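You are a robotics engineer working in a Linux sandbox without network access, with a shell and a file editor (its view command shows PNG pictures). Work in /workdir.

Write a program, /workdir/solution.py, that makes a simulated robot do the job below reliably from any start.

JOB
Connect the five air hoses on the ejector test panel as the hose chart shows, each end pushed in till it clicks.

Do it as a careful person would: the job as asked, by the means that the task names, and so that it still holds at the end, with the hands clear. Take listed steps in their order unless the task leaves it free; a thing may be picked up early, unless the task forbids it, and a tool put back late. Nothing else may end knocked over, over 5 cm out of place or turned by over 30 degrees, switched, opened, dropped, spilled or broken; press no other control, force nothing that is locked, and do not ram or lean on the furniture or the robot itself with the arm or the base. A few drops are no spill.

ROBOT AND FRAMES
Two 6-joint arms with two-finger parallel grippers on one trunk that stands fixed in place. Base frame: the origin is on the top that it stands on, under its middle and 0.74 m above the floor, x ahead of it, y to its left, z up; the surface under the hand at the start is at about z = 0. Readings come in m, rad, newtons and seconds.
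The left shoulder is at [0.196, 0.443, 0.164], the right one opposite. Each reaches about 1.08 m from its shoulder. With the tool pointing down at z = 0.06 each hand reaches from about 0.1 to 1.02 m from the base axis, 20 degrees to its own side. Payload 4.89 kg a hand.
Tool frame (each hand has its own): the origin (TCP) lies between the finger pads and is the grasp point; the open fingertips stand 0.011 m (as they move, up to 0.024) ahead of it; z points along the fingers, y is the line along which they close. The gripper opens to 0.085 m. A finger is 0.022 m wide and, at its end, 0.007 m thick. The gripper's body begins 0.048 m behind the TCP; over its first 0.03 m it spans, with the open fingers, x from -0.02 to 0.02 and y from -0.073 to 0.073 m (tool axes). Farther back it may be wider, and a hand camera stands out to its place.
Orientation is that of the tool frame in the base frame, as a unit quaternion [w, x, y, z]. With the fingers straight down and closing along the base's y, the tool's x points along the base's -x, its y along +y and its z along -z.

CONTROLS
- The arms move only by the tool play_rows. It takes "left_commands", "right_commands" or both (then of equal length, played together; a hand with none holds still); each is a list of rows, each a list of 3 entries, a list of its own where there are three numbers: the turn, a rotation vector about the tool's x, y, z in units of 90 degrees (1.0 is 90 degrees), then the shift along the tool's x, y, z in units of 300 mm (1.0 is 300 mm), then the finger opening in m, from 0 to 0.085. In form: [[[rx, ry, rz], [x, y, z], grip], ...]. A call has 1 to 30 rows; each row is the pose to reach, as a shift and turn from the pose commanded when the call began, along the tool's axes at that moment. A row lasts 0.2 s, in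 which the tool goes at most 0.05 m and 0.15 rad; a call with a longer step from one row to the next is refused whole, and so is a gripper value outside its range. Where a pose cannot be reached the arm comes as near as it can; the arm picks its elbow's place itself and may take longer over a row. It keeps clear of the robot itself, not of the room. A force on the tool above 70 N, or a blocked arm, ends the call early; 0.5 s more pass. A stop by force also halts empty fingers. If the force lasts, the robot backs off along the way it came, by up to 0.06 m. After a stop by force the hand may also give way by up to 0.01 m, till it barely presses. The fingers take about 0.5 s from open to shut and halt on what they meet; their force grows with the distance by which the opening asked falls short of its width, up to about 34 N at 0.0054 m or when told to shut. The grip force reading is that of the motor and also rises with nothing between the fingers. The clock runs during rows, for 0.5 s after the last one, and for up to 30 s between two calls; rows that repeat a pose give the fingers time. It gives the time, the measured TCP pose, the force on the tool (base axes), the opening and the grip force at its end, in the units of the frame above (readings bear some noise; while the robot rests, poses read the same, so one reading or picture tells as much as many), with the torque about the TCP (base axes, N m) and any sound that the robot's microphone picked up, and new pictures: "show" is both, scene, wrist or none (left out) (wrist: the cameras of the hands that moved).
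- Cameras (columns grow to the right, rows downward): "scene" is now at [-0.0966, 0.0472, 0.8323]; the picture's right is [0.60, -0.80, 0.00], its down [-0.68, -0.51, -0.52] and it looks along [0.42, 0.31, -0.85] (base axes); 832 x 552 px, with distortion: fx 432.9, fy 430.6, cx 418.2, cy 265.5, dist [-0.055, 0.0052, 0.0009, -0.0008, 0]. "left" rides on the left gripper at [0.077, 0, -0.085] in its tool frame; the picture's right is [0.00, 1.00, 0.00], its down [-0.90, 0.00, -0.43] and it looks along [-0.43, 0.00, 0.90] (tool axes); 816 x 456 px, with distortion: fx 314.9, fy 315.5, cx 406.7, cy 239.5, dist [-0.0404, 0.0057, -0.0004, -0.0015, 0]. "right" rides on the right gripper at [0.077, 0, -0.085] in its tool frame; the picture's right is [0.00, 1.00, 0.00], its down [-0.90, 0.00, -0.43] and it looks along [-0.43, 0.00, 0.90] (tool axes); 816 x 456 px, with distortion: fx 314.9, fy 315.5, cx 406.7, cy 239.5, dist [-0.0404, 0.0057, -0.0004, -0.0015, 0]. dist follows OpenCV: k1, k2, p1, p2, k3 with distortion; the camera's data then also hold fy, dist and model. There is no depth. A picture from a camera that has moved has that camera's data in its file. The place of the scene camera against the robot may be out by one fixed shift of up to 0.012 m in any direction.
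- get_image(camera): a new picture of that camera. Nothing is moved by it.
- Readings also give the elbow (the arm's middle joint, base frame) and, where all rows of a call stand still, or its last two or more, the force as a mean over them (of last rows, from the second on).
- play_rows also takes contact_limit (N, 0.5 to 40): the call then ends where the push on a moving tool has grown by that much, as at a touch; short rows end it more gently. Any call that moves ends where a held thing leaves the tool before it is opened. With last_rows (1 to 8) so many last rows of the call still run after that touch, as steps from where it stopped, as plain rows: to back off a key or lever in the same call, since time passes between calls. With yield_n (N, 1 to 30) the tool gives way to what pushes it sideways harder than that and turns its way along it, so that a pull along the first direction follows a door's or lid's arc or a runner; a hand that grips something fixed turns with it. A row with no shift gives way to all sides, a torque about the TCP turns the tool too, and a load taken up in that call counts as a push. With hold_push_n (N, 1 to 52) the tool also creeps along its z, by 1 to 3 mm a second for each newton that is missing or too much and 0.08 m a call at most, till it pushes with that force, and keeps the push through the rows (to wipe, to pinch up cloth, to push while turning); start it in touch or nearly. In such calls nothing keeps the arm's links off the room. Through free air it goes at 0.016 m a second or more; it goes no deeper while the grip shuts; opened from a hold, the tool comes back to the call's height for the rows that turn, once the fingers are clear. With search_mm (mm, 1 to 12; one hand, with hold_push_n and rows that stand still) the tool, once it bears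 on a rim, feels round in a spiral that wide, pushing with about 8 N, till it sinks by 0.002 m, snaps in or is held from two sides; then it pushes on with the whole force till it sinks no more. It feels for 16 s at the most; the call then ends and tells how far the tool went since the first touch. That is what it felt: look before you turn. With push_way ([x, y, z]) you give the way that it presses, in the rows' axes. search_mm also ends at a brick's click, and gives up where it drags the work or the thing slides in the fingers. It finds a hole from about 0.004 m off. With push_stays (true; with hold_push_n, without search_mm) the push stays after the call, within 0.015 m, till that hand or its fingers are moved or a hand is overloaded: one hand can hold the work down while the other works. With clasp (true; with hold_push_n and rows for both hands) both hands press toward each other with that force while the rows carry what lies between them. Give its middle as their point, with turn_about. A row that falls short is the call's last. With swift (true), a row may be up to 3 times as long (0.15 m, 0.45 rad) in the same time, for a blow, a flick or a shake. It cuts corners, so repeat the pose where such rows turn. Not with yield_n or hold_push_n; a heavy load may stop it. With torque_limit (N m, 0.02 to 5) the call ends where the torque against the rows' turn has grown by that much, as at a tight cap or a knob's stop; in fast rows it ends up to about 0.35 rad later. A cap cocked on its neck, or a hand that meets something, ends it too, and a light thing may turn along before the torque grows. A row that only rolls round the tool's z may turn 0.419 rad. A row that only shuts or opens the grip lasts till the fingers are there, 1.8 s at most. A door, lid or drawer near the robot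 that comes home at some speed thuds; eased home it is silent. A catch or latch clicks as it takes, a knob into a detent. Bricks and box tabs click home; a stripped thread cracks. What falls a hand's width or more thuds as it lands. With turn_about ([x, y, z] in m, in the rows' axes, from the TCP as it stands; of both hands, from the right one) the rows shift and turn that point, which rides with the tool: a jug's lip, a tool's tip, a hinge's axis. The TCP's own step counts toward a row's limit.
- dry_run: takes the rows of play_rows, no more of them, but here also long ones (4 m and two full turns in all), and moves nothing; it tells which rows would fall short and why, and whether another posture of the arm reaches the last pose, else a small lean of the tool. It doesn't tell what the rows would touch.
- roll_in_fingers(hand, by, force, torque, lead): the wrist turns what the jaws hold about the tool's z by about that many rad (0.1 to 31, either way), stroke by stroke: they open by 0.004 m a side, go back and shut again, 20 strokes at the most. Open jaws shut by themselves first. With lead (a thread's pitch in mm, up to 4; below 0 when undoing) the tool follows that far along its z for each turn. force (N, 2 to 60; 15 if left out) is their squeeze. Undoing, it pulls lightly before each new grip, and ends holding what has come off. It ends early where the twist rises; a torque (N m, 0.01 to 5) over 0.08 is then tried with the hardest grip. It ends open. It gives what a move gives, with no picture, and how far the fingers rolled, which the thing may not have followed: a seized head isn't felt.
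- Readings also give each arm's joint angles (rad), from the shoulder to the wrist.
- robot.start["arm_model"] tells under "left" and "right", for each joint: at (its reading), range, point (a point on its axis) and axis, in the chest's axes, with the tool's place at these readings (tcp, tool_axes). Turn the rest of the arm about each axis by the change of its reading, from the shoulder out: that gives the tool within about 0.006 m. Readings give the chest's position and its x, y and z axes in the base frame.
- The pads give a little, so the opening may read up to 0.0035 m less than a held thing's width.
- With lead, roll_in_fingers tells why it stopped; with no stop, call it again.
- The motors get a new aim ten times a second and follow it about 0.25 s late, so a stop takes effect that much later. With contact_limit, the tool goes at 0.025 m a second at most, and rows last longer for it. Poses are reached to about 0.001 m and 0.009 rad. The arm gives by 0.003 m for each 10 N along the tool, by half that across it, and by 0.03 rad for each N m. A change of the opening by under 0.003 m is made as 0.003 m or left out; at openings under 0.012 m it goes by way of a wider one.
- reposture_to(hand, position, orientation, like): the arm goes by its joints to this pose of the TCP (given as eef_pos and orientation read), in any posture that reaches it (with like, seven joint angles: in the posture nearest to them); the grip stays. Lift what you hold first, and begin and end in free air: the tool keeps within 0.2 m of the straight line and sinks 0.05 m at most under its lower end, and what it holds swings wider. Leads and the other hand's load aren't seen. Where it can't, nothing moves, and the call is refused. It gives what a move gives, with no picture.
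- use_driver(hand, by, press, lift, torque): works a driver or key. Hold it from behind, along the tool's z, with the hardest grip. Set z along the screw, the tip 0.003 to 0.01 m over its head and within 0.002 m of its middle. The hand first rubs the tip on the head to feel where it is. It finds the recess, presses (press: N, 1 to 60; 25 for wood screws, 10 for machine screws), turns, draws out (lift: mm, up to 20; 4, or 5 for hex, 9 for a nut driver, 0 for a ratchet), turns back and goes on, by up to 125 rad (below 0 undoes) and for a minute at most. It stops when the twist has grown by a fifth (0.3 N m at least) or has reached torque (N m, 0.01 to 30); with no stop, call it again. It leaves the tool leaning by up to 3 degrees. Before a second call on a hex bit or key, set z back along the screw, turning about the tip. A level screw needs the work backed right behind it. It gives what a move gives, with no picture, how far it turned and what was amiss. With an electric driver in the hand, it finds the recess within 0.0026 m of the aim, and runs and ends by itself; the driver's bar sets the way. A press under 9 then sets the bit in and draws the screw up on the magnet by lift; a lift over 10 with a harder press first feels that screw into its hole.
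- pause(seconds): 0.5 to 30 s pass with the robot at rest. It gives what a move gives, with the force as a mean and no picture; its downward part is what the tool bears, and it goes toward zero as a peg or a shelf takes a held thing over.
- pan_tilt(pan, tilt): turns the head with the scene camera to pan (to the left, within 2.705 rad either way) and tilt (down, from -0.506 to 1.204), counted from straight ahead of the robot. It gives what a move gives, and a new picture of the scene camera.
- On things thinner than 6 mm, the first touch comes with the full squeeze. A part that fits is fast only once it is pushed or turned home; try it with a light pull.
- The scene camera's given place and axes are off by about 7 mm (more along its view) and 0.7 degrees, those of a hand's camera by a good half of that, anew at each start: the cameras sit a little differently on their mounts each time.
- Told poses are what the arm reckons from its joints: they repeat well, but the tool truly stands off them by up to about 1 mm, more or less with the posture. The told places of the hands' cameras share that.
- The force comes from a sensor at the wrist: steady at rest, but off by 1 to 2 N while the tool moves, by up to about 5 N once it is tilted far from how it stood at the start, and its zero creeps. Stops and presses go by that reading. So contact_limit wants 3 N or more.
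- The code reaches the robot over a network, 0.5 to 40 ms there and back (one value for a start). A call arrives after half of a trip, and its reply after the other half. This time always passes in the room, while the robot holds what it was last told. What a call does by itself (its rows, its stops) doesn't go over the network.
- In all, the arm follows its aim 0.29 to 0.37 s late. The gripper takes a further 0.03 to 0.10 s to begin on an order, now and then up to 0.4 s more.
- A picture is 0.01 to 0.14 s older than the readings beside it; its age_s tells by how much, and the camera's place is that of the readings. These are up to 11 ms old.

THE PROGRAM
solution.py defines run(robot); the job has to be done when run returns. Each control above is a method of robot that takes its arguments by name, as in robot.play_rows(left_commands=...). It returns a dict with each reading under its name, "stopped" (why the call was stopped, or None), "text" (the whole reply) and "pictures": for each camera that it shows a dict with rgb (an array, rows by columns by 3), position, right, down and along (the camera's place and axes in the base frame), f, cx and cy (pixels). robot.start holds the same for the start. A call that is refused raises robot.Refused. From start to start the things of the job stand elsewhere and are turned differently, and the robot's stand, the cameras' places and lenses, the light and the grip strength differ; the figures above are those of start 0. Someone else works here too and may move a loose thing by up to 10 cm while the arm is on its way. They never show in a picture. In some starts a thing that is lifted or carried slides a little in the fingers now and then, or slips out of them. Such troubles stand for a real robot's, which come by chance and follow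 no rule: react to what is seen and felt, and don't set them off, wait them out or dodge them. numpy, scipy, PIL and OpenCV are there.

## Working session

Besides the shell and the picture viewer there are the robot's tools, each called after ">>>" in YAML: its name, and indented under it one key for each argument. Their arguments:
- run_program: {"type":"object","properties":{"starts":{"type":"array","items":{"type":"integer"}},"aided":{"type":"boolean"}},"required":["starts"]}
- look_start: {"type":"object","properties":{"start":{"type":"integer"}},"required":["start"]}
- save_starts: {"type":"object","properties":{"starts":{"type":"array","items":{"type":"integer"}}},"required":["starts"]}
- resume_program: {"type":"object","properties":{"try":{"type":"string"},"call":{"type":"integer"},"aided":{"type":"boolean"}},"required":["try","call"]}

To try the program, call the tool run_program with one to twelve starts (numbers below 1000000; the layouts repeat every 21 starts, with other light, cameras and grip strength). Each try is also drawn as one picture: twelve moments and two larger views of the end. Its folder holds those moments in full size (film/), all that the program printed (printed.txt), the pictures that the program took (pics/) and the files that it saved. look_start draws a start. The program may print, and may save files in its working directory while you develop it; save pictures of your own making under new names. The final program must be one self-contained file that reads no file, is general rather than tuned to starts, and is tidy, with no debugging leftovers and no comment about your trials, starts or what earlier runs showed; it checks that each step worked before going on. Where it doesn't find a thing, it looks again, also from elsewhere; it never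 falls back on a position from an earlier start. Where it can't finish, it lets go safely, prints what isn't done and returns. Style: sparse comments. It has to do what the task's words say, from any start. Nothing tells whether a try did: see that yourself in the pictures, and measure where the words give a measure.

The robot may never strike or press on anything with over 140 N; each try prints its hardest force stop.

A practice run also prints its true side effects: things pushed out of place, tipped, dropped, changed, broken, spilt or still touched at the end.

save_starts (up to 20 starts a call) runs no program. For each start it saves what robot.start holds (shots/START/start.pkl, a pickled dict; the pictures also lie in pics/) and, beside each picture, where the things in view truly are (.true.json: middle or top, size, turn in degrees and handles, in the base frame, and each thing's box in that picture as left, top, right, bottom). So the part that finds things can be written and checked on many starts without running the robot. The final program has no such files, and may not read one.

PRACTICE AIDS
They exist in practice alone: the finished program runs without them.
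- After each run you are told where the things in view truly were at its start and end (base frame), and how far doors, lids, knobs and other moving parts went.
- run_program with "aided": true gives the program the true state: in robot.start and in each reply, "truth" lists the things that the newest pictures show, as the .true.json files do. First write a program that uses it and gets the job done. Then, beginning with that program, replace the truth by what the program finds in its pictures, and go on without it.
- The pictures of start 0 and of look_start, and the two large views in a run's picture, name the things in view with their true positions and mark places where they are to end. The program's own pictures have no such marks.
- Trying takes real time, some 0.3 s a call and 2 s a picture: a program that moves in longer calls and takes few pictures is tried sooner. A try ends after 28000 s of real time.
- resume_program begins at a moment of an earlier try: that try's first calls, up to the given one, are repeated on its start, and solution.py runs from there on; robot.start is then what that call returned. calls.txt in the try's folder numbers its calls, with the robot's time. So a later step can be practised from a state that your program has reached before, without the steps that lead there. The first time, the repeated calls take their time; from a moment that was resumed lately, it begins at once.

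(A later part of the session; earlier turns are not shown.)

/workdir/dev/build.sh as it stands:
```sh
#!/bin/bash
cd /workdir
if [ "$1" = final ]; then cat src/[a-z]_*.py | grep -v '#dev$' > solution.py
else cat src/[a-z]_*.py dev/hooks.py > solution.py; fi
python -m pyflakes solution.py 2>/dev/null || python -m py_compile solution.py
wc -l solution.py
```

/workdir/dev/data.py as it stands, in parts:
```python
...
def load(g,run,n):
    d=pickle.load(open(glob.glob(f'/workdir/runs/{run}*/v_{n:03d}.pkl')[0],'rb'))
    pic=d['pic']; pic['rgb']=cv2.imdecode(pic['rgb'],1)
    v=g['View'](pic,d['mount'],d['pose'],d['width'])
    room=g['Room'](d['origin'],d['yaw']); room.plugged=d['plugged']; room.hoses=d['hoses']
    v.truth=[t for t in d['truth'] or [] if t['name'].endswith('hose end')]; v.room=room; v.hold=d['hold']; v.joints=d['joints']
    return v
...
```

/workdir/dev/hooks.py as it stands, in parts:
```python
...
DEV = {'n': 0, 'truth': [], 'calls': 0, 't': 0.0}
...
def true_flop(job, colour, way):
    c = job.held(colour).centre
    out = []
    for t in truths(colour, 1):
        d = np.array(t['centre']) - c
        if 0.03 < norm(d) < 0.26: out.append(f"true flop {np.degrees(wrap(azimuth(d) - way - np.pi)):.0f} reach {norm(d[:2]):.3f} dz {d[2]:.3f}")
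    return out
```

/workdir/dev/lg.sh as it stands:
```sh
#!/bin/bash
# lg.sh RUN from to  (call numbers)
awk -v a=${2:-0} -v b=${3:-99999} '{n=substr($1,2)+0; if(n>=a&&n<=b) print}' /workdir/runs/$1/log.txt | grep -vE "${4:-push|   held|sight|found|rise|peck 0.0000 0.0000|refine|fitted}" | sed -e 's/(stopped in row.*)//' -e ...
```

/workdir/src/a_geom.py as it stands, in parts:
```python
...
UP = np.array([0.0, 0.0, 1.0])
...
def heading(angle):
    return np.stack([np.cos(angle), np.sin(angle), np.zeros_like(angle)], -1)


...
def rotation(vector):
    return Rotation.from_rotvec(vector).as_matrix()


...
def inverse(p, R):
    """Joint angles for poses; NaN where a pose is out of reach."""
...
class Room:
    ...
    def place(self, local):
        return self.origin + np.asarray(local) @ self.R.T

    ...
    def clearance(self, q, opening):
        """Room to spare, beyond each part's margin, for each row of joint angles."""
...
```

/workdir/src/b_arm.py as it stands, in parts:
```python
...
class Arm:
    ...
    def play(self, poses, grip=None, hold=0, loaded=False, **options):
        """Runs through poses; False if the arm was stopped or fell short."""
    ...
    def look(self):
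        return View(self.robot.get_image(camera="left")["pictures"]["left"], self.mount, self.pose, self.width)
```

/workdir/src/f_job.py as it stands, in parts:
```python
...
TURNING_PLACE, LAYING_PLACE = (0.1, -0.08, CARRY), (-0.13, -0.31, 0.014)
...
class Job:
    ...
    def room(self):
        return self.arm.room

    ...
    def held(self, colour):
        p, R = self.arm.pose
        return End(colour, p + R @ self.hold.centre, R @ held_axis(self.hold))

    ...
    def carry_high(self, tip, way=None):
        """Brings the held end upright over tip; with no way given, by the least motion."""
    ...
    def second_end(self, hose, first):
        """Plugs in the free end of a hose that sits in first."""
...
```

```bash
cd /workdir; dev/lg.sh 031_start125 0 500 'push|sight|rise|peck 0.0000 0.0000|fitted|refine|inspect|found' | cut -c1-190 | head -130
```

```text
[10 18s p5] ROOM [ 0.002  -0.004  -0.0084 -0.0021 -0.0014  0.003 ] [ 0.3193  0.4523 -0.0005] -0.0005
[12 22s p6] CHART ((blue, (1A, LEFT OUT)), (blue, (2A, RIGHT OUT)), (yellow, (1B, LEFT BACK)), (yellow, (2B, RIGHT BACK)), (black, (P, AIR)))
[13 23s p6] STEP (yellow, (1B, LEFT BACK)) None 0
[23 47s p11]   grip 0.7904 [0.473  0.6842 0.023 ] lean 0.6100 depth 0.0057 skew 0.0000 roll [0.0001 0.0003 1.    ] back [0.0001 0.0003 1.    ]
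[25 50s p12]   standoff [0.4907 0.6786 0.0062] [ 0.9542 -0.2985 -0.0185] (1.0000, 0.9815, 0.9273) err [-0.3 -1.4  0.2] yaw -17/-107.0 tilt 88.9/90
[30 58s p12]   closed 0.0129 42.6000 [0.46 2.08 0.07] [ 0.0002 -0.0004  0.0005]
[30 58s p12]   hold ([-0.0027  0.      0.0251], 0.6117)
[31 58s p13]    held err [ 0.9  0.2 -0.5] yaw -17/-108.0 tilt 90.0/90
[38 85s p15]    held err [-0.1  1.  -1.1] yaw 34/171.0 tilt 0.4/1 (true flop 17 reach 0.167 dz -0.052) belief 1.6342
[38 85s p15]   flop 18.0000 now None None best (LEFT BACK, 17) 6.1826
[44 100s p17]    held err [-0.2 -0.2 -0.9] yaw 1/-90.0 tilt 0.1/1 (true flop 15 reach 0.165 dz -0.059) belief 1.6732
[44 100s p17]   flop 16.0000 now (LEFT BACK, 17) 6.2566 best (LEFT BACK, 18) 6.2234
[46 103s p18]    held err [-0.4  0.1 -1.2] yaw 1/-90.0 tilt 0.1/1 (true flop 15 reach 0.168 dz -0.056)
[48 106s p19]    held err [-0.4  0.4 -0.4] yaw 1/-90.0 tilt 0.1/1 (true flop 16 reach 0.167 dz -0.058)
[48 106s p19]   seat LEFT BACK way -10.0000 mouth-port [-0.3869 -0.4962  0.2947]
[62 124s p19]       !! None (heard: snap) [0.2408 0.5845 0.0813] F [-0.94  0.76  7.83] M [ 0.23  0.44 -0.1 ]
[66 130s p19] STEP (yellow, (1B, LEFT BACK)) LEFT BACK 0
[72 139s p22]   traced 1.0000 [0.0497 0.57   0.0149] [-0.5419 -0.0286 -0.84  ] err [ 0.7  0.  -1.1] yaw -177/-77.0 tilt 32.9/33
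[72 139s p22]   plan second 5.5616 out -174.2314 0.1763
[77 153s p24]   plan second 5.2877 out -174.1578 0.1766
[77 153s p24]   grip 0.3801 [0.0477 0.5801 0.0355] lean 0.7850 depth 0.0095 skew 0.0000 roll [-0.67    0.6361  0.3827] back [-0.1661  0.5254  0.8345]
[79 156s p25]   standoff [0.0485 0.5691 0.0149] [-0.5378 -0.0632 -0.8407] (1.0000, 1.0000, 0.9091) err [-0.5 -0.9 -1.1] yaw -173/-77.0 tilt 32.8/33
[84 164s p25]   closed 0.0129 43.2000 [ 0.78  0.79 -0.98] [0. 0. 0.]
[84 164s p25]   hold ([0.0011 0.     0.0234], 0.7887)
[85 164s p26]    held err [ 2.1 -1.4 -0.7] yaw -173/-78.0 tilt 33.0/32
[86 166s p26]       carry [0.0651 0.575  0.0622] [-0.94 -0.36 -0.32] 1.0562
[87 168s p26]       carry [0.0851 0.5692 0.0728] [-0.94 -1.06 -1.22] 1.8697
[88 170s p26]       carry [0.1047 0.5647 0.0831] [-0.94 -1.76 -0.92] 2.1972
[89 172s p26]       carry [0.1259 0.5598 0.096 ] [-1.74 -2.36 -0.72] 3.0192
[90 174s p26]       carry [0.1492 0.5523 0.1105] [-0.34 -2.66 -2.02] 3.3573
[91 176s p26]       carry [0.1773 0.5271 0.1207] [-1.14 -1.96 -4.62] 5.1464
[91 176s p26] SETBACK the yellow hose caught on something
[101 194s p26] STEP (yellow, (1B, LEFT BACK)) LEFT BACK 1
[107 207s p29]   traced 1.0000 [0.0858 0.5413 0.0159] [-0.46   -0.3754 -0.8046] err [-1.2 -1.7 -0.1] yaw -141/-13.0 tilt 36.4/31
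[107 207s p29]   plan second 7.2849 out -162.0066 0.1450
[111 215s p31]   plan second 7.6094 out -161.8086 0.1449
[111 215s p31] SETBACK the free end of the hose in LEFT BACK cannot be brought to 1B
[113 218s p31] STEP (yellow, (1B, LEFT BACK)) LEFT BACK 3
[113 218s p31]   replug out -172.1839 way -45.0000 outlook 1.5955
[118 232s p33]   grip 0.1916 [0.2337 0.5779 0.0809] lean 0.6100 depth 0.0095 skew 0.0000 roll [ 0.7071 -0.7071  0.    ] back [ 0.7071 -0.7071  0.    ]
[120 234s p34]   standoff [0.2253 0.5878 0.0622] [-0.0876 -0.06   -0.9943] (0.8889, 1.0000, 0.8364) err [-0.7 -0.2 -0.8] yaw -146/-92.0 tilt 6.1/6
[124 241s p34]   closed 0.0133 43.0000 [ 6.43 -1.85  4.09] [0.0017 0.0009 0.0018]
[124 241s p34]   hold ([-0.0006  0.      0.0228], 0.6141)
[125 241s p35]    held err [ 1.  -1.3 -0. ] yaw -146/-72.0 tilt 5.8/10
[126 243s p35]       !! None (heard: pop) [0.2354 0.5797 0.0993] F [ 0.7 -0.9 -2.7] M [ 0.2   0.21 -0.03]
[132 264s p37]    held err [-0.4 -1.7  1. ] yaw 103/-118.0 tilt 0.1/6 (true flop 135 reach 0.061 dz -0.142) belief 1.8500
[132 264s p37]   flop -20.0000 now None None best (LEFT BACK, 16) 5.7089
[138 278s p39]    held err [ 1.3 -0.9  0.9] yaw -128/-49.0 tilt 0.3/6 (true flop 133 reach 0.058 dz -0.144) belief 1.8241
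[138 278s p39]   flop -20.0000 now (LEFT BACK, 16) 5.7089 best (LEFT BACK, 16) 5.7089
[140 281s p40]    held err [ 1.7 -0.6  1.5] yaw -128/-49.0 tilt 0.3/6 (true flop 133 reach 0.060 dz -0.143)
[142 284s p41]    held err [1.5 0.  1.8] yaw -144/-49.0 tilt 0.2/6 (true flop 135 reach 0.083 dz -0.070)
[142 284s p41]   seat LEFT BACK way -20.0000 mouth-port [-0.2198 -0.4306  0.4539]
[159 306s p41]       !! None (heard: snap) [0.2384 0.5825 0.0826] F [ 2.74 -0.95 15.75] M [ 0.36  0.41 -0.13]
[163 312s p41] STEP (yellow, (1B, LEFT BACK)) LEFT BACK 0
[169 319s p44]   traced 0.3704 [0.18   0.7193 0.2665] [-0.4464  0.5057  0.7382] no truth
[175 331s p47]   traced 0.9630 [0.2659 0.5148 0.0252] [-0.6423 -0.7212 -0.2595] err [5.9 2.8 6.2] yaw -132/167.0 tilt 75.0/70
[175 331s p47]   plan second None out -66.0007 0.0837
[175 331s p47] SETBACK the free end of the hose in LEFT BACK cannot be brought to 1B
[184 346s p51] STEP (yellow, (1B, LEFT BACK)) LEFT BACK 2
[184 346s p51]   replug out 34.5475 way 135.0000 outlook 2.1681
[188 355s p53]   grip 0.1916 [0.215  0.5967 0.0809] lean 0.6100 depth 0.0095 skew 0.0000 roll [-0.7071  0.7071 -0.    ] back [-0.7071  0.7071  0.    ]
[190 358s p54]   standoff [0.2234 0.5873 0.0624] [ 0.0766 -0.0272 -0.9967] (0.9423, 0.9808, 0.8727) err [-0.6 -0.7 -0.6] yaw -20/-49.0 tilt 4.7/5
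[195 365s p54]   closed 0.0129 43.3000 [1.64 1.85 0.5 ] [0.0001 0.0001 0.0002]
[195 365s p54]   hold ([-0.0011  0.      0.0226], 0.6100)
[196 365s p55]    held err [-0.3 -0.4 -0.4] yaw -19/-49.0 tilt 4.6/4
[197 367s p55]       !! None (heard: pop) [0.2125 0.5978 0.0996] F [ 0.   1.7 -0.8] M [-0.17 -0.06 -0.07]
[203 389s p57]    held err [-0.4 -0.3 -0.3] yaw -177/-84.0 tilt 0.2/1 (true flop -16 reach 0.060 dz -0.144) belief 1.2380
[203 389s p57]   flop 20.0000 now None None best (LEFT BACK, 32) 6.7390
[209 402s p59]    held err [-0.1 -0.4 -0.6] yaw 167/-44.0 tilt 0.3/1 (true flop -18 reach 0.060 dz -0.143) belief 1.3047
[209 402s p59]   flop 20.0000 now (LEFT BACK, 32) 6.7390 best (LEFT BACK, 32) 6.7390
[211 405s p60]    held err [ 0.  -0.3 -0.9] yaw 167/-44.0 tilt 0.3/1 (true flop -17 reach 0.060 dz -0.143)
[213 408s p61]    held err [-0.4 -0.2 -0.2] yaw -176/-44.0 tilt 0.3/1 (true flop -20 reach 0.085 dz -0.071)
[213 408s p61]   seat LEFT BACK way 140.0000 mouth-port [ 0.4046 -0.4837  0.2882]
[226 424s p61]       !! None (heard: snap) [0.2145 0.5962 0.0812] F [-2.35  2.34  9.61] M [-0.19  0.05 -0.08]
[230 431s p61] STEP (yellow, (1B, LEFT BACK)) LEFT BACK 0
[236 442s p64]   traced 0.2963 [0.3507 0.6727 0.275 ] [0.4626 0.3426 0.8177] no truth
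[243 458s p67]   traced 0.8889 [0.2923 0.5315 0.2958] [ 0.0448 -0.4863  0.8726] no truth
[249 466s p70]   traced 0.4074 [0.2039 0.409  0.2043] [-0.446  -0.5736  0.6871] no truth
[255 475s p73]   traced 1.0000 [0.268  0.5124 0.0173] [-0.7577 -0.5826 -0.294 ] err [-2.   0.4 -1.7] yaw -142/165.0 tilt 72.9/74
[255 475s p73]   plan second None out -59.7171 0.0884
[255 475s p73] SETBACK the free end of the hose in LEFT BACK cannot be brought to 1B
[264 491s p77] STEP (yellow, (1B, LEFT BACK)) LEFT BACK 2
[264 491s p77]   replug out 18.7408 way 135.0000 outlook 1.4909
[268 502s p79]   grip 0.1916 [0.215  0.5967 0.0809] lean 0.6100 depth 0.0095 skew 0.0000 roll [-0.7071  0.7071 -0.    ] back [-0.7071  0.7071  0.    ]
[270 505s p80]   standoff [0.2247 0.5867 0.0626] [-0.0023 -0.0064 -1.    ] (0.9444, 0.9808, 0.8545) err [-0.3 -0.3 -1.4] yaw -110/-45.0 tilt 0.4/1
[275 512s p80]   closed 0.0129 43.1000 [-0.09  1.94 -0.34] [0.     0.0001 0.0001]
[275 512s p80]   hold ([-0.0001  0.      0.0227], 0.6128)
[276 512s p81]    held err [-0.1 -0.1 -1.3] yaw -107/-44.0 tilt 0.3/1
[277 514s p81]       !! None (heard: pop) [0.2158 0.5962 0.1015] F [ 0.7  1.6 -0.5] M [-0.16  0.03 -0.08]
[283 535s p83]    held err [-0.3  0.4 -0.4] yaw -172/-79.0 tilt 0.2/1 (true flop -13 reach 0.059 dz -0.143) belief 1.4112
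[283 535s p83]   flop 20.0000 now None None best (1B, 12) 7.2398
[290 556s p85]    held err [-0.1  0.  -0.8] yaw -137/120.0 tilt 0.1/1 (true flop -13 reach 0.059 dz -0.143) belief 1.4209
[290 556s p85]   flop 22.0000 now (1B, 12) 7.2748 best (1B, 12) 7.2748
[292 559s p86]    held err [ 0.1  0.8 -1.1] yaw -137/120.0 tilt 0.1/1 (true flop -13 reach 0.060 dz -0.143)
[294 562s p87]    held err [-0.1  0.6 -1. ] yaw -137/120.0 tilt 0.1/1 (true flop -22 reach 0.102 dz -0.076)
[294 562s p87]   seat 1B way -60.0000 mouth-port [-0.1504  0.0962  0.1936]
[307 578s p87]       !! None (heard: snap) [0.2264 0.4656 0.0877] F [ 1.07 -0.87  9.51] M [0.18 0.09 0.02]
[311 584s p87] STEP (yellow, (1B, LEFT BACK)) 1B 0
[317 594s p90]   traced 0.1481 [0.2925 0.6309 0.2571] [0.3084 0.6391 0.7046] no truth
[323 605s p93]   traced 0.7407 [0.3008 0.6422 0.2423] [0.5009 0.7324 0.4611] no truth
[330 622s p96]   traced 0.2593 [0.253  0.4602 0.3149] [ 0.3146 -0.4055  0.8582] no truth
[336 631s p99]   traced 0.1852 [0.1609 0.2788 0.1994] [-0.2549 -0.9282  0.271 ] no truth
[336 631s p99] SETBACK the hose in 1B could not be followed to its other end
[345 649s p103] STEP (yellow, (1B, LEFT BACK)) 1B 1
[352 664s p106]   traced 0.2593 [0.2233 0.6749 0.2212] [0.001  0.8806 0.4738] no truth
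[358 674s p109]   traced 0.4444 [0.2474 0.4434 0.3051] [ 0.265  -0.6983  0.665 ] no truth
[365 691s p112]   traced 0.7037 [0.2338 0.5205 0.3235] [0.2221 0.1075 0.9691] no truth
[371 700s p115]   traced 0.1852 [0.2369 0.5535 0.305 ] [ 0.1502 -0.0401  0.9878] no truth
[371 700s p115] SETBACK the hose in 1B could not be followed to its other end
[380 719s p119] STEP (yellow, (1B, LEFT BACK)) 1B 2
[380 719s p119]   replug out 142.0000 way 30.0000 outlook 1.6115
[385 732s p121]   grip 0.4551 [0.2308 0.4829 0.0869] lean 0.6100 depth 0.0095 skew 0.0000 roll [0.866 0.5   0.   ] back [0.6624 0.3824 0.6442]
[387 736s p122]   standoff [0.2191 0.4763 0.0689] [ 0.0102 -0.0379 -0.9992] (0.8148, 1.0000, 0.7778) err [-0.9 -0.7 -1.1] yaw -75/121.0 tilt 2.2/2
[392 744s p122]   closed 0.0129 42.7000 [ 0.06 -0.04 -1.82] [-0.0002  0.0003  0.0001]
[392 744s p122]   hold ([-0.0006  0.      0.0224], 0.6073)
[393 744s p123]    held err [-0.9 -0.7 -1. ] yaw -73/122.0 tilt 2.5/2
[394 746s p123]       !! None (heard: pop) [0.2302 0.4836 0.1069] F [ 0.8 -0.7 -2.6] M [-0.05  0.2  -0.03]
[400 766s p125]    held err [-1.1  0.8 -1.2] yaw -39/82.0 tilt 0.3/0 (true flop -99 reach 0.056 dz -0.145) belief 1.3450
[400 766s p125]   flop -24.0000 now None None best (1B, 12) 6.2268
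[406 778s p127]    held err [-0.6  1.2 -1.1] yaw -26/32.0 tilt 0.3/0 (true flop -98 reach 0.057 dz -0.145) belief 1.3450
[406 778s p127]   flop -24.0000 now (1B, 12) 6.2268 best (1B, 12) 6.2268
[408 781s p128]    held err [-0.4  1.4 -0.9] yaw -11/32.0 tilt 0.3/0 (true flop -93 reach 0.058 dz -0.146)
[410 784s p129]    held err [-0.9  0.7 -0.4] yaw -11/32.0 tilt 0.3/0 (true flop -109 reach 0.134 dz -0.077)
[410 784s p129]   seat 1B way -60.0000 mouth-port [-0.349  -0.0179  0.0865]
[424 802s p129]       !! None (heard: snap) [0.2262 0.4657 0.0869] F [ 0.57 -0.78  7.11] M [ 0.3   0.07 -0.04]
[428 808s p129] STEP (yellow, (1B, LEFT BACK)) 1B 0
[434 820s p132]   traced 0.2222 [0.4063 0.5459 0.177 ] [ 0.9785 -0.0918  0.1846] no truth
[440 830s p135]   traced 0.4444 [0.3977 0.5337 0.1891] [ 0.7495 -0.3962  0.5303] no truth
[446 849s p138]   traced 0.4815 [0.3961 0.5479 0.2031] [ 0.9906 -0.1079  0.084 ] no truth
[452 861s p141]   traced 0.2222 [0.2943 0.4837 0.3134] [0.2258 0.281  0.9328] no truth
```

```bash
cd /workdir; cat dev/resume.py; ls dev; cat dev/v.py
```

```text
# usage: resume.py RUN VIEW snippet.py   -> solution.py with the job's state restored
import sys,glob,pickle,base64,subprocess
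run,n,snip=sys.argv[1:4]
d=pickle.load(open(glob.glob(f'/workdir/runs/{run}*/v_{int(n):03d}.pkl')[0],'rb'))
st={k:d.get(k) for k in ('mount','origin','yaw','plugged','hoses','hold','limit','latched')}
subprocess.run(['/workdir/dev/build.sh'])
open('/workdir/solution.py','a').write(f'''
import base64
STATE = pickle.loads(base64.b64decode("{base64.b64encode(pickle.dumps(st)).decode()}"))
def run(robot):
    job = Job(robot); arm = job.arm
    arm.room = room = Room(STATE['origin'], STATE['yaw']); arm.mount = STATE['mount']
    job.hoses = [Hose('yellow', ('1B', 'LEFT BACK')), Hose('yellow', ('2B', 'RIGHT BACK')), Hose('blue', ('1A', 'LEFT OUT')), Hose('blue', ('2A', 'RIGHT OUT')), Hose('black', ('P', 'AIR'))]
    room.plugged = STATE['plugged']; job.latched = STATE['latched'] or set(room.plugged)
    room.hoses = {{next(h for h in job.hoses if k == tuple(h) or k in h.ports): v for k, v in STATE['hoses'].items()}}
    if STATE['limit'] is not None: room.swing_limit = STATE['limit']
    if STATE['hold']: job.hold = Hold(*STATE['hold'])
    arm.grip = 0 if arm.width < 0.015 else LOOSE
'''+''.join('    '+l for l in open(snip)))
base.py
bias.py
build.sh
cam.py
data.py
ed.py
held.py
held2.py
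hooks.py
kin.py
lg.sh
m1.png
m2.png
m3.png
m_chart.png
m_l.png
m_r.png
m_w12.png
m_w4.png
mont.py
moved.py
resume.py
rs.py
show.py
sum.sh
survey.py
sw.py
t1.py
t10.py
t11.py
t12.py
t13.py
t14.py
t15.py
t16.py
t17.py
t18.py
t19.py
t2.py
t20.py
t21.py
t22.py
t23.py
t24.py
t25.py
t26.py
t27.py
t28.py
t3.py
t30.py
t31.py
t4.py
t5.py
t6.py
t7.py
t8.py
t9.py
v.py
zf.py
from data import *
g=lib('src/[a-e]_*.py')
run=sys.argv[1]; ims=[]
for n in sys.argv[2:]:
    v=load(g,run,int(n)); im=v.rgb.copy(); cv2.putText(im,n,(5,20),0,0.7,(255,0,255),2); ims.append(im)
sheet(ims,cols=2 if len(ims)<7 else 3,scale=1 if len(ims)<7 else 0.7)
```

```bash
cd /workdir; dev/lg.sh 031_start106 0 372 'push|   held|sight|rise|peck 0.0000 0.0000|fitted|carry|refine|standoff|closed|hold|!!|traced|plan second|seat|arc' | cut -c1-200 | head -70; python dev/v.py 031_start106 92 93 94 95 96 97
```

```text
[10 19s p5] ROOM [-0.0015  0.0012  0.0042 -0.0064  0.0044 -0.0019] [0.3699 0.4015 0.    ] 0.0009
[12 23s p6] CHART ((blue, (1A, LEFT OUT)), (blue, (2A, RIGHT OUT)), (yellow, (1B, LEFT BACK)), (yellow, (2B, RIGHT BACK)), (black, (P, AIR)))
[13 25s p6] STEP (yellow, (1B, LEFT BACK)) None 0
[19 37s p9]   found [0.4756 0.6541 0.0065] [ 0.9827 -0.1855 -0.    ] err [ 0.6 -0.9  0.5] yaw -11/-101.0 tilt 90.0/90
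[19 37s p9]   found [0.2135 0.7145 0.0065] [-0.9622  0.2724 -0.    ] err [-0.5 -1.5 -0.5] yaw 164/-110.0 tilt 90.0/89
[24 49s p11]   grip 0.5700 [0.4575 0.6578 0.0236] lean 0.6100 depth 0.0057 skew 0.0000 roll [0.     0.0002 1.    ] back [0.     0.0002 1.    ]
[38 89s p15]   flop 84.0000 now None None best (2B, 18) 0.5430
[44 106s p17]   flop 30.0000 now (2B, 18) 7.3575 best (2B, 23) 1.0475
[50 128s p18]   flop 58.0000 now (2B, 23) 1.1867 best (2B, 23) 1.1867
[74 159s p20] STEP (yellow, (2B, RIGHT BACK)) 2B 0
[86 185s p25]   grip 0.2032 [0.3193 0.2123 0.0384] lean 0.6100 depth 0.0095 skew 0.0000 roll [ 0.2632 -0.8126  0.52  ] back [ 0.2632 -0.8126  0.52  ]
[125 236s p32] STEP (yellow, (1B, LEFT BACK)) None 0
[138 269s p38]   found [0.1643 0.1785 0.0065] [-0.947   0.3212  0.    ] err [-0.7 -1.5 -0.5] yaw 161/-109.0 tilt 90.0/90
[138 269s p38]   found [0.4178 0.0874 0.0065] [ 0.9482 -0.3176 -0.    ] err [ 0.8 -1.6 -0.5] yaw -19/-109.0 tilt 90.0/90
[142 275s p40]   grip 0.5700 [0.1816 0.173  0.0236] lean 0.6100 depth 0.0057 skew 0.0000 roll [0.0001 0.0003 1.    ] back [0.0001 0.0003 1.    ]
[157 312s p44]   flop -56.0000 now None None best (1B, 16) 1.4569
[163 325s p46]   flop -56.0000 now (1B, 16) 1.4569 best (1B, 16) 1.4569
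[186 356s p48] STEP (yellow, (1B, LEFT BACK)) 1B 0
[196 375s p53]   grip 0.4202 [0.2271 0.5943 0.0377] lean 0.6100 depth 0.0095 skew 0.0000 roll [0.275  0.8547 0.4404] back [0.275  0.8547 0.4404]
[236 432s p60] STEP (blue, (1A, LEFT OUT)) None 0
[244 456s p63]   found [0.3857 0.5887 0.0065] [ 0.8879 -0.46    0.    ] err [-0.3 -1.3  0.5] yaw -27/-117.0 tilt 90.0/90
[250 470s p66]   found [0.364  0.1195 0.0065] [-0.9996 -0.0284  0.    ] err [-1.  -1.5  0.5] yaw -178/-89.0 tilt 90.0/90
[250 470s p66]   found [0.6328 0.1285 0.0065] [ 0.9989  0.0463 -0.    ] err [-0.2 -0.5  0.5] yaw 3/-88.0 tilt 90.0/90
[254 476s p68]   grip 0.5700 [0.3826 0.1196 0.0236] lean 0.6100 depth 0.0057 skew 0.0000 roll [ 0. -0.  1.] back [ 0. -0.  1.]
[269 518s p72]   flop -78.0000 now None None best (1A, 12) 0.6732
[275 529s p74]   flop -76.0000 now (1A, 12) 0.7025 best (1A, 15) 0.6952
[299 562s p76] STEP (blue, (1A, LEFT OUT)) 1A 0
[309 580s p81]   grip 0.1872 [0.4456 0.5466 0.0383] lean 0.6100 depth 0.0095 skew 0.0000 roll [0.4353 0.7573 0.4868] back [0.4353 0.7573 0.4868]
[346 634s p88] STEP (blue, (2A, RIGHT OUT)) None 0
[359 666s p94]   found [0.3854 0.5888 0.0065] [ 0.8863 -0.463   0.    ] err [-0.6 -1.2  0.5] yaw -28/-117.0 tilt 90.0/90
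[365 676s p97]   found [0.383  0.5882 0.0112] [ 0.7793 -0.543   0.3129] err [-3.  -1.8  5.2] yaw -35/-117.0 tilt 108.2/90
[369 684s p99] SETBACK the blue end is out of reach
[371 687s p99] STEP (blue, (2A, RIGHT OUT)) None 1
```

View /workdir/dev/m1.png

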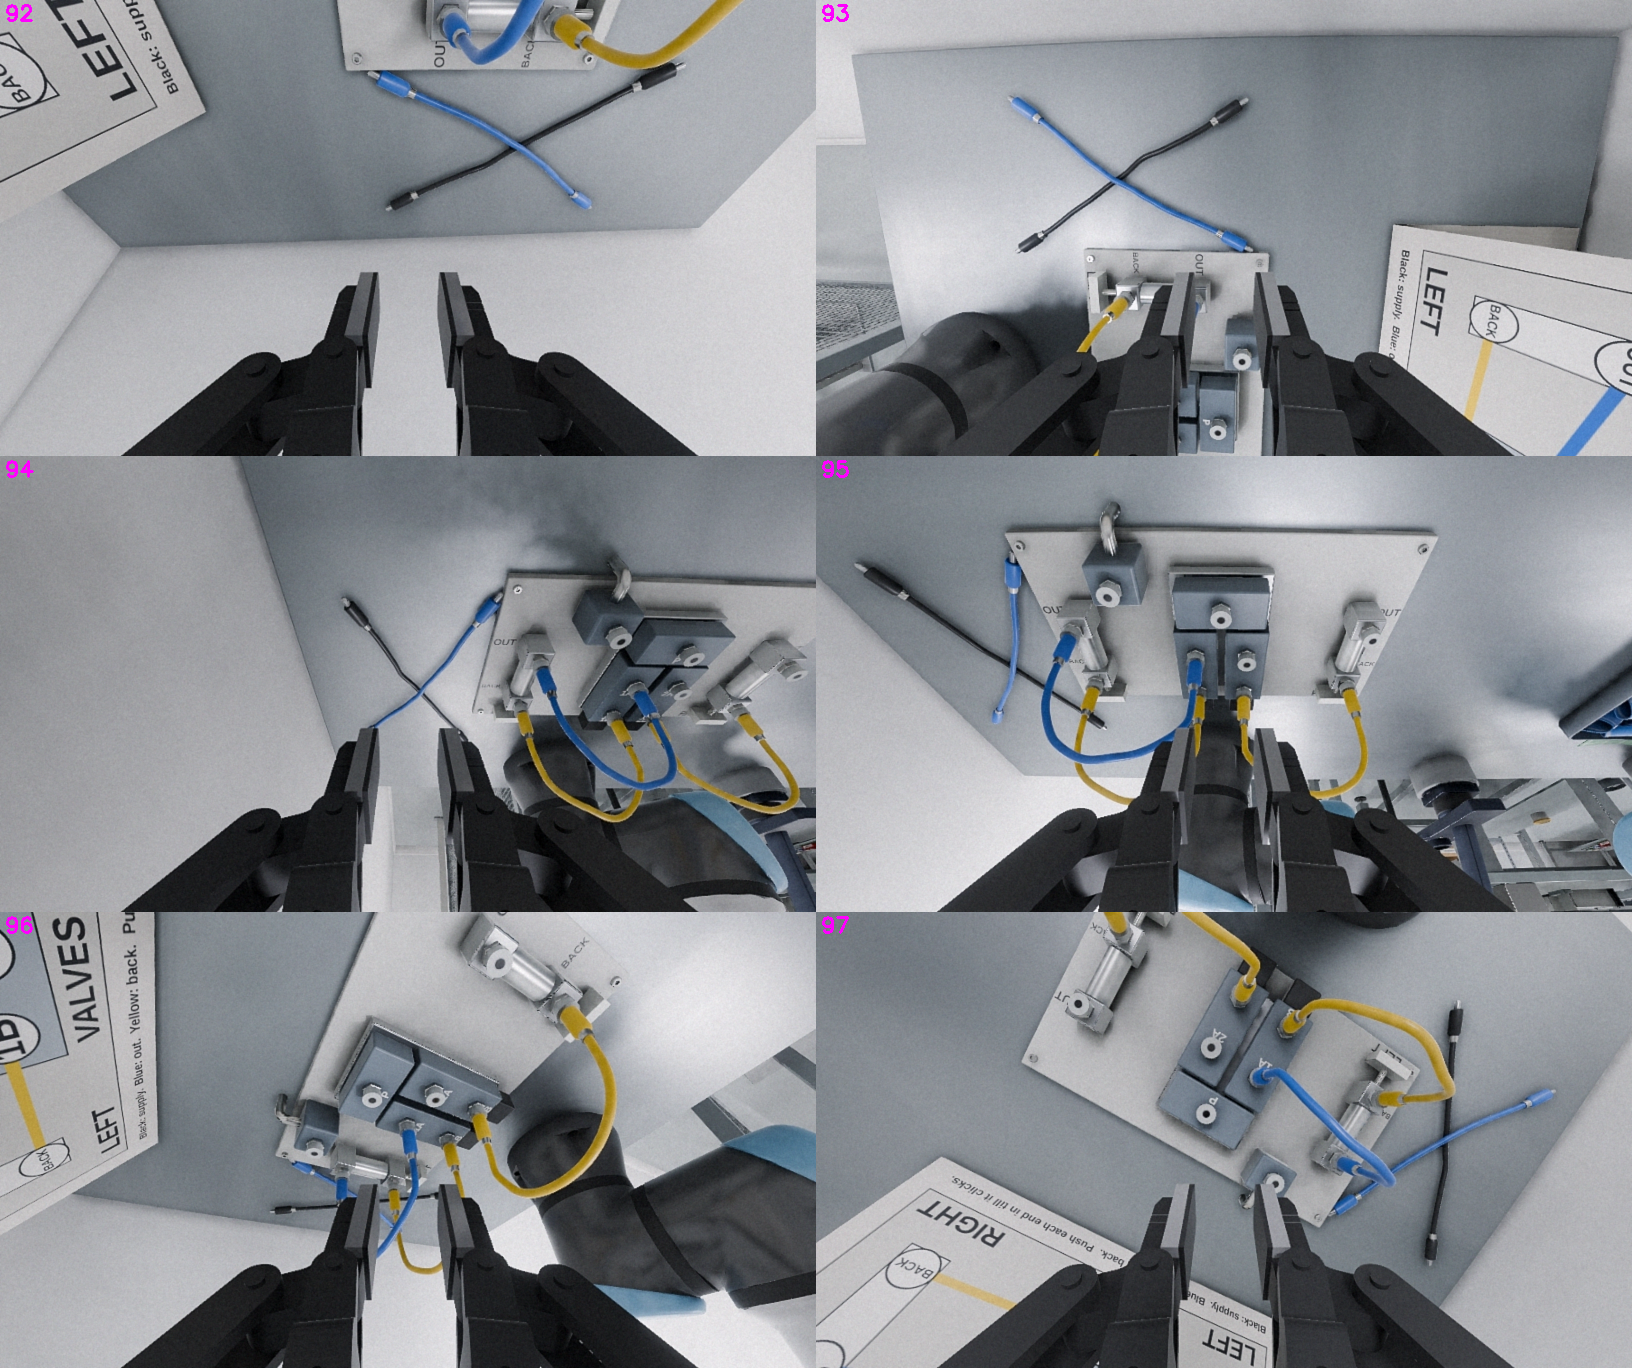

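```bash
cd /workdir; cat > dev/s1.py <<'E'
DEV['scene']=True
robot.pan_tilt(pan=1.0, tilt=1.0)
job.latched=set(room.plugged)
try: job.second_end(job.hoses[0], 'LEFT BACK')
except Setback as e: print(e)
E
python dev/resume.py 031_start125 20 dev/s1.py; sed -n 66,72p runs/031_start125/calls.txt | cut -c1-150
```

```text
1847 solution.py
66 128.2 s play_rows
67 130.0 s play_rows
68 132.7 s play_rows
69 132.7 s get_image
70 136.4 s play_rows
71 136.4 s get_image
72 139.3 s play_rows
```

>>> resume_program:
  try: "031_start125"
  call: 67
  aided: true

```text
start 125: the program ran to its end; ended at 156 s after 12 calls; force stops 0; side effects: hose yellow one b is still touched; picture: runs/032_start125/film.png
truly, at the start (base frame, m): black hose middle [0.4, 0.782, 0.004]; black hose end middle [0.267, 0.799, 0.007], turned -96.0 degrees; black hose end middle [0.534, 0.771, 0.007], turned -96.0 degrees; blue hose middle [0.26, 0.657, 0.007]; blue hose end middle [0.39, 0.621, 0.012], turned -107.0 degrees; yellow hose middle [0.361, 0.713, 0.004]; yellow hose end middle [0.23, 0.744, 0.006], turned -100.0 degrees; yellow hose end middle [0.491, 0.68, 0.006], turned -107.0 degrees; blue hose middle [0.361, 0.138, 0.004]; blue hose end middle [0.229, 0.162, 0.006], turned -99.0 degrees; blue hose end middle [0.494, 0.12, 0.006], turned -99.0 degrees; yellow hose middle [0.306, 0.231, 0.004]; yellow hose end middle [0.438, 0.254, 0.007], turned -81.0 degrees; hose chart middle [0.597, 0.435, 0.133], turned -90.0 degrees; yellow cloth middle [0.294, -0.137, 0.021], its own corners [[0.333, -0.096, 0.055], [0.243, -0.061, 0.03], [0.244, -0.195, 0.005], [0.333, -0.23, 0.014]], 29% lying open; laundry tray middle [0.226, -0.205, 0.015], turned -90.0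 degrees
truly, at the end (base frame, m): black hose middle [0.4, 0.782, 0.004]; black hose end middle [0.534, 0.771, 0.007], turned -96.0 degrees; blue hose middle [0.26, 0.657, 0.007]; blue hose end middle [0.131, 0.692, 0.006], turned -104.0 degrees; blue hose end middle [0.39, 0.621, 0.012], turned -107.0 degrees; yellow hose middle [0.143, 0.582, 0.095]; yellow hose end middle [0.047, 0.578, 0.016], turned -82.0 degrees; yellow hose end middle [0.224, 0.587, 0.063], turned -90.0 degrees; blue hose middle [0.361, 0.138, 0.004]; blue hose end middle [0.229, 0.162, 0.006], turned -99.0 degrees; blue hose end middle [0.494, 0.12, 0.006], turned -99.0 degrees; yellow hose middle [0.306, 0.231, 0.004]; yellow hose end middle [0.173, 0.213, 0.007], turned -81.0 degrees; yellow hose end middle [0.438, 0.254, 0.007], turned -81.0 degrees; yellow cloth middle [0.294, -0.137, 0.021], its own corners [[0.333, -0.096, 0.055], [0.243, -0.061, 0.03], [0.244, -0.195, 0.005], [0.333, -0.23, 0.014]], 29% lying open; laundry tray middle [0.226, -0.205, 0.015], turned -90.0 degrees
the free end of the hose in LEFT BACK cannot be brought to 1B
```

```bash
cd /workdir; cat runs/032_start125/log.txt | cut -c1-200; cat > dev/s1.py <<'E'
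DEV['scene']=True
robot.pan_tilt(pan=1.1, tilt=0.95)
job.latched=set(room.plugged); job.setbacks[job.hoses[0]]=2
try: job.second_end(job.hoses[0], 'LEFT BACK')
except Setback as e: print(e)
E
python dev/resume.py 031_start125 20 dev/s1.py
```

```text
[6 141s p3]   traced 1.0000 [0.0477 0.5689 0.0145] [-0.569  -0.0612 -0.8201] err [-1.3 -1.1 -1.5] yaw -174/-77.0 tilt 34.9/33
[6 141s p3]   fitted (0.8571, 0.8889, 1.0000) err [-0.1 -0.2  0.2] yaw -173/-77.0 tilt 32.2/33
[6 141s p3]   plan second 5.2579 out -174.2949 0.1763
[11 156s p5]   refine [0.0486 0.5687 0.0142] [-0.5393 -0.0584 -0.8401] (1.0000, 0.0962) err [ 1.6 -9.3 -1.8] yaw -174/-82.0 tilt 32.9/34
[11 156s p5]   refine [0.0449 0.5768 0.0247] [-0.5388 -0.0549 -0.8406] (0.8846, 0.9615) err [-2.1 -1.2  8.7] yaw -174/-82.0 tilt 32.8/34
[11 156s p5]   plan second 6.1199 out -176.6635 0.1798
1847 solution.py
```

>>> resume_program:
  try: "031_start125"
  call: 67
  aided: true

```text
start 125: the program ran to its end; ended at 160 s after 14 calls; force stops 0; side effects: none; picture: runs/033_start125/film.png
truly, at the start (base frame, m): black hose middle [0.4, 0.782, 0.004]; black hose end middle [0.267, 0.799, 0.007], turned -96.0 degrees; black hose end middle [0.534, 0.771, 0.007], turned -96.0 degrees; blue hose middle [0.26, 0.657, 0.007]; blue hose end middle [0.39, 0.621, 0.012], turned -107.0 degrees; yellow hose middle [0.361, 0.713, 0.004]; yellow hose end middle [0.23, 0.744, 0.006], turned -100.0 degrees; yellow hose end middle [0.491, 0.68, 0.006], turned -107.0 degrees; blue hose middle [0.361, 0.138, 0.004]; blue hose end middle [0.229, 0.162, 0.006], turned -99.0 degrees; blue hose end middle [0.494, 0.12, 0.006], turned -99.0 degrees; yellow hose middle [0.306, 0.231, 0.004];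 yellow hose end middle [0.438, 0.254, 0.007], turned -81.0 degrees; hose chart middle [0.597, 0.435, 0.133], turned -90.0 degrees; yellow cloth middle [0.294, -0.137, 0.021], its own corners [[0.333, -0.096, 0.055], [0.243, -0.061, 0.03], [0.244, -0.195, 0.005], [0.333, -0.23, 0.014]], 29% lying open; laundry tray middle [0.226, -0.205, 0.015], turned -90.0 degrees
truly, at the end (base frame, m): black hose middle [0.4, 0.782, 0.004]; black hose end middle [0.267, 0.799, 0.007], turned -96.0 degrees; black hose end middle [0.534, 0.771, 0.007], turned -96.0 degrees; blue hose middle [0.26, 0.657, 0.007]; blue hose end middle [0.131, 0.692, 0.006], turned -104.0 degrees; blue hose end middle [0.39, 0.621, 0.012], turned -107.0 degrees; yellow hose middle [0.143, 0.58, 0.095]; yellow hose end middle [0.047, 0.576, 0.016], turned -81.0 degrees; blue hose middle [0.361, 0.138, 0.004]; blue hose end middle [0.229, 0.162, 0.006], turned -99.0 degrees; blue hose end middle [0.494, 0.12, 0.006], turned -99.0 degrees; yellow hose middle [0.306, 0.231, 0.004]; yellow hose end middle [0.173, 0.213, 0.007], turned -81.0 degrees; yellow hose end middle [0.438, 0.254, 0.007], turned -81.0 degrees; yellow cloth middle [0.294, -0.137, 0.021], its own corners [[0.333, -0.096, 0.055], [0.243, -0.061, 0.03], [0.244, -0.195, 0.005], [0.333, -0.23, 0.014]], 29% lying open; laundry tray middle [0.226, -0.205, 0.015], turned -90.0 degrees
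the yellow end has moved
```

```bash
cd /workdir; cat > dev/s1.py <<'E'
pic=robot.pan_tilt(pan=1.15, tilt=0.95)['pictures']['scene']['rgb']
cv2.imwrite('a.png', pic[:, :, ::-1]); arm.look(); print(arm.pose, np.degrees(arm.joints))
E
python dev/resume.py 031_start125 26 dev/s1.py; sed -n 84,95p runs/031_start125/calls.txt | cut -c1-150; grep -h "plan second" -A14 runs/02[3-9]*/log.txt runs/03[01]*/log.txt | awk '/plan second/{p=$6; o=$8; m=0} /carry/{ if($NF>m) m=$NF; last=p" "o" "m} /seat|SETBACK/{ if(last) print last; last=""}' | sort -n | tail -30
```

```text
1847 solution.py
84 162.1 s play_rows
85 163.8 s play_rows
86 163.8 s get_image
87 166.3 s play_rows
88 168.2 s play_rows
89 170.0 s play_rows
90 171.9 s play_rows
91 173.7 s play_rows
92 176.1 s play_rows
93 178.4 s play_rows
94 180.3 s play_rows
95 182.1 s play_rows
0.6721 133.5274 0.9670
0.6740 42.8066 0.8444
0.7152 140.0815 1.3362
0.7246 -63.2467 1.8004
0.7598 92.5932 1.4306
0.8132 -49.5102 1.3319
0.8203 40.9921 1.3228
0.8444 -45.6635 1.9631
0.8702 113.6322 1.6271
0.9555 87.1216 3.5378
0.9605 59.9454 2.0723
0.9704 106.4208 1.0574
1.2032 12.4446 2.6029
1.2351 109.1550 4.3602
1.3884 22.6055 1.5311
1.3946 100.8198 2.0206
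1.4820 26.8926 3.5247
1.5480 -46.3239 2.0676
1.5790 118.7156 0.7729
1.6265 -125.1876 1.5064
1.6610 110.4904 1.3298
1.7015 -5.3605 0.9519
1.7909 18.2049 3.0116
2.3327 18.2483 2.5389
2.3739 -71.3266 7.9972
2.7647 0.1853 1.9719
2.7691 -1.7493 1.4663
3.6105 16.5978 2.1253
4.1757 -15.1359 2.4045
5.2877 -174.1578 5.1464
```

>>> resume_program:
  try: "031_start125"
  call: 91
  aided: true

```text
start 125: the program ran to its end; ended at 175 s after 2 calls; force stops 0; side effects: hose yellow one b end0 is still touched; hose yellow one b is still touched; picture: runs/034_start125/film.png
truly, at the start (base frame, m): black hose middle [0.4, 0.782, 0.004]; black hose end middle [0.267, 0.799, 0.007], turned -96.0 degrees; black hose end middle [0.534, 0.771, 0.007], turned -96.0 degrees; blue hose middle [0.26, 0.657, 0.007]; blue hose end middle [0.39, 0.621, 0.012], turned -107.0 degrees; yellow hose middle [0.361, 0.713, 0.004]; yellow hose end middle [0.23, 0.744, 0.006], turned -100.0 degrees; yellow hose end middle [0.491, 0.68, 0.006], turned -107.0 degrees; blue hose middle [0.361, 0.138, 0.004]; blue hose end middle [0.229, 0.162, 0.006], turned -99.0 degrees; blue hose end middle [0.494, 0.12, 0.006], turned -99.0 degrees; yellow hose middle [0.306, 0.231, 0.004]; yellow hose end middle [0.438, 0.254, 0.007], turned -81.0 degrees; hose chart middle [0.597, 0.435, 0.133], turned -90.0 degrees; yellow cloth middle [0.294, -0.137, 0.021], its own corners [[0.333, -0.096, 0.055], [0.243, -0.061, 0.03], [0.244, -0.195, 0.005], [0.333, -0.23, 0.014]], 29% lying open; laundry tray middle [0.226, -0.205, 0.015], turned -90.0 degrees
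truly, at the end (base frame, m): blue hose middle [0.26, 0.657, 0.007]; blue hose end middle [0.131, 0.692, 0.006], turned -104.0 degrees; yellow hose middle [0.197, 0.58, 0.146]; yellow hose end middle [0.137, 0.551, 0.093], turned 110.0 degrees; yellow hose end middle [0.226, 0.588, 0.063], turned -91.0 degrees; blue hose middle [0.361, 0.138, 0.004]; blue hose end middle [0.229, 0.162, 0.006], turned -99.0 degrees; blue hose end middle [0.494, 0.12, 0.006], turned -99.0 degrees; yellow hose middle [0.306, 0.231, 0.004]; yellow hose end middle [0.173, 0.213, 0.007], turned -81.0 degrees; yellow cloth middle [0.294, -0.137, 0.021], its own corners [[0.333, -0.096, 0.055], [0.243, -0.061, 0.03], [0.244, -0.195, 0.005], [0.333, -0.23, 0.014]], 29% lying open; laundry tray middle [0.226, -0.205, 0.015], turned -90.0 degrees
(array([0.1492, 0.5521, 0.1105]), array([[ 0.5298, -0.5249, -0.6662],
       [-0.6538, -0.7531,  0.0734],
       [-0.5403,  0.3967, -0.7421]])) [-53.6861 -24.2934 148.3961  99.6947 125.4778  91.616 ]
```

```bash
cd /workdir; python -c "
import cv2,pickle,numpy as np
a=cv2.imread('runs/034_start125/a.png'); d=pickle.load(open('runs/034_start125/v_001.pkl','rb')); b=cv2.imdecode(d['pic']['rgb'],1)[:,:,::-1]
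b=cv2.resize(b,(832,465)); cv2.imwrite('dev/m1.png',np.vstack([a,b]))"
```

```text
(no output)
```

View /workdir/dev/m1.png

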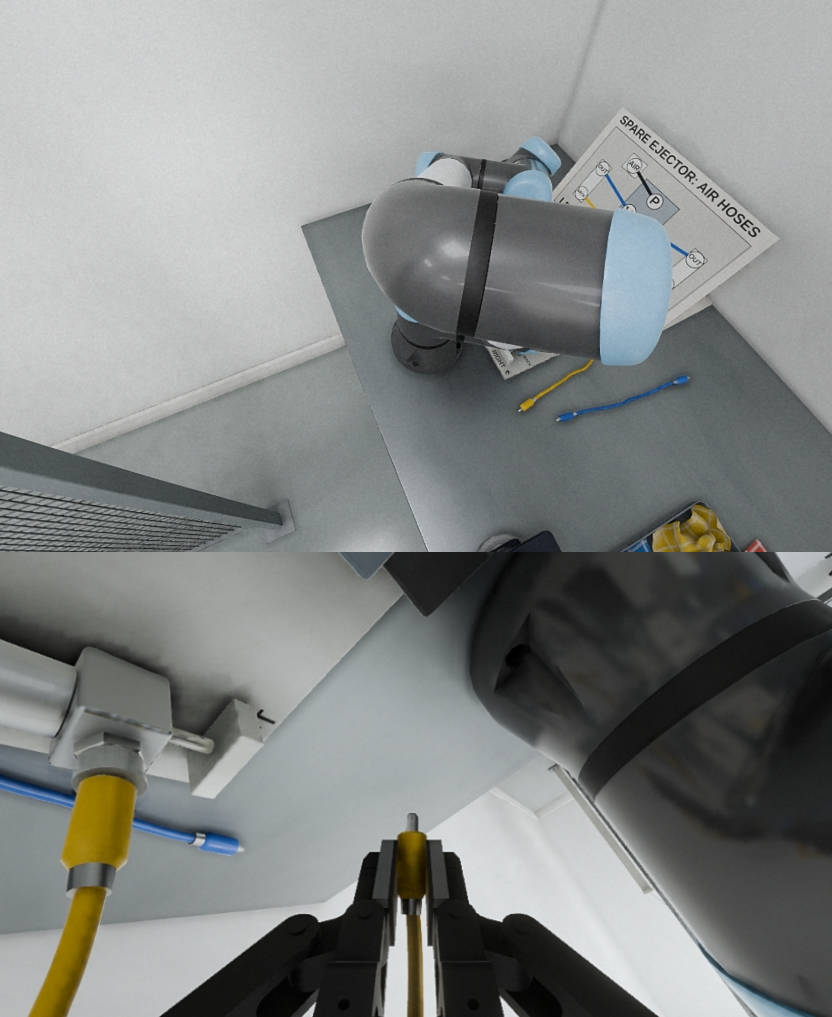

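```bash
cd /workdir; cat > dev/s1.py <<'E'
colour='yellow'
spot=room.place(TURNING_PLACE)
way=job.carry_high(spot)
def report(tag):
    arm.look(); 
    r=robot.get_image(camera='scene'); DEV['recent'][-1]=DEV['recent'][-1]+[t for t in r.get('truth') or [] if t['name'].endswith('hose end')]
    print(tag, true_flop(job, colour, way)[:1], np.degrees(arm.joints).round())
report('start')
home=arm.aim
tip=job.held(colour).centre
for side,angle in ((1,0.5),(1,1.0),(1,1.5),(-1,0.5),(-1,1.0),(-1,1.5),(1,1.5)):
    toward=heading(np.float64(way+np.pi+side*np.pi/2))
    path=[]
    for a in np.linspace(0,angle,int(angle/0.08)+1)[1:]:
        T=rotation(np.cross(UP,toward)*a); path.append((tip+T@(home[0]-tip)+0.03*a*UP,T@home[1]))
    q=inverse(np.array([p for p,R in path]),np.array([R for p,R in path]))
    n=np.logical_and.accumulate(room.clearance(q,0.014)>0).sum(); path=path[:n]
    arm.play(path,hold=8); arm.play(path[::-1]+[home],hold=8)
    report(f'{side} {angle} reached {n*0.08:.2f}')
E
python dev/resume.py 031_start125 13 dev/s1.py; sed -n 30,40p runs/031_start125/calls.txt | cut -c1-150
```

```text
1847 solution.py
30 55.7 s play_rows
31 57.5 s play_rows
32 57.5 s get_image
33 58.6 s play_rows
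34 70.8 s play_rows
35 79.3 s play_rows
36 82.0 s play_rows
37 82.0 s get_image
38 84.8 s play_rows
39 84.8 s get_image
40 90.6 s play_rows
```

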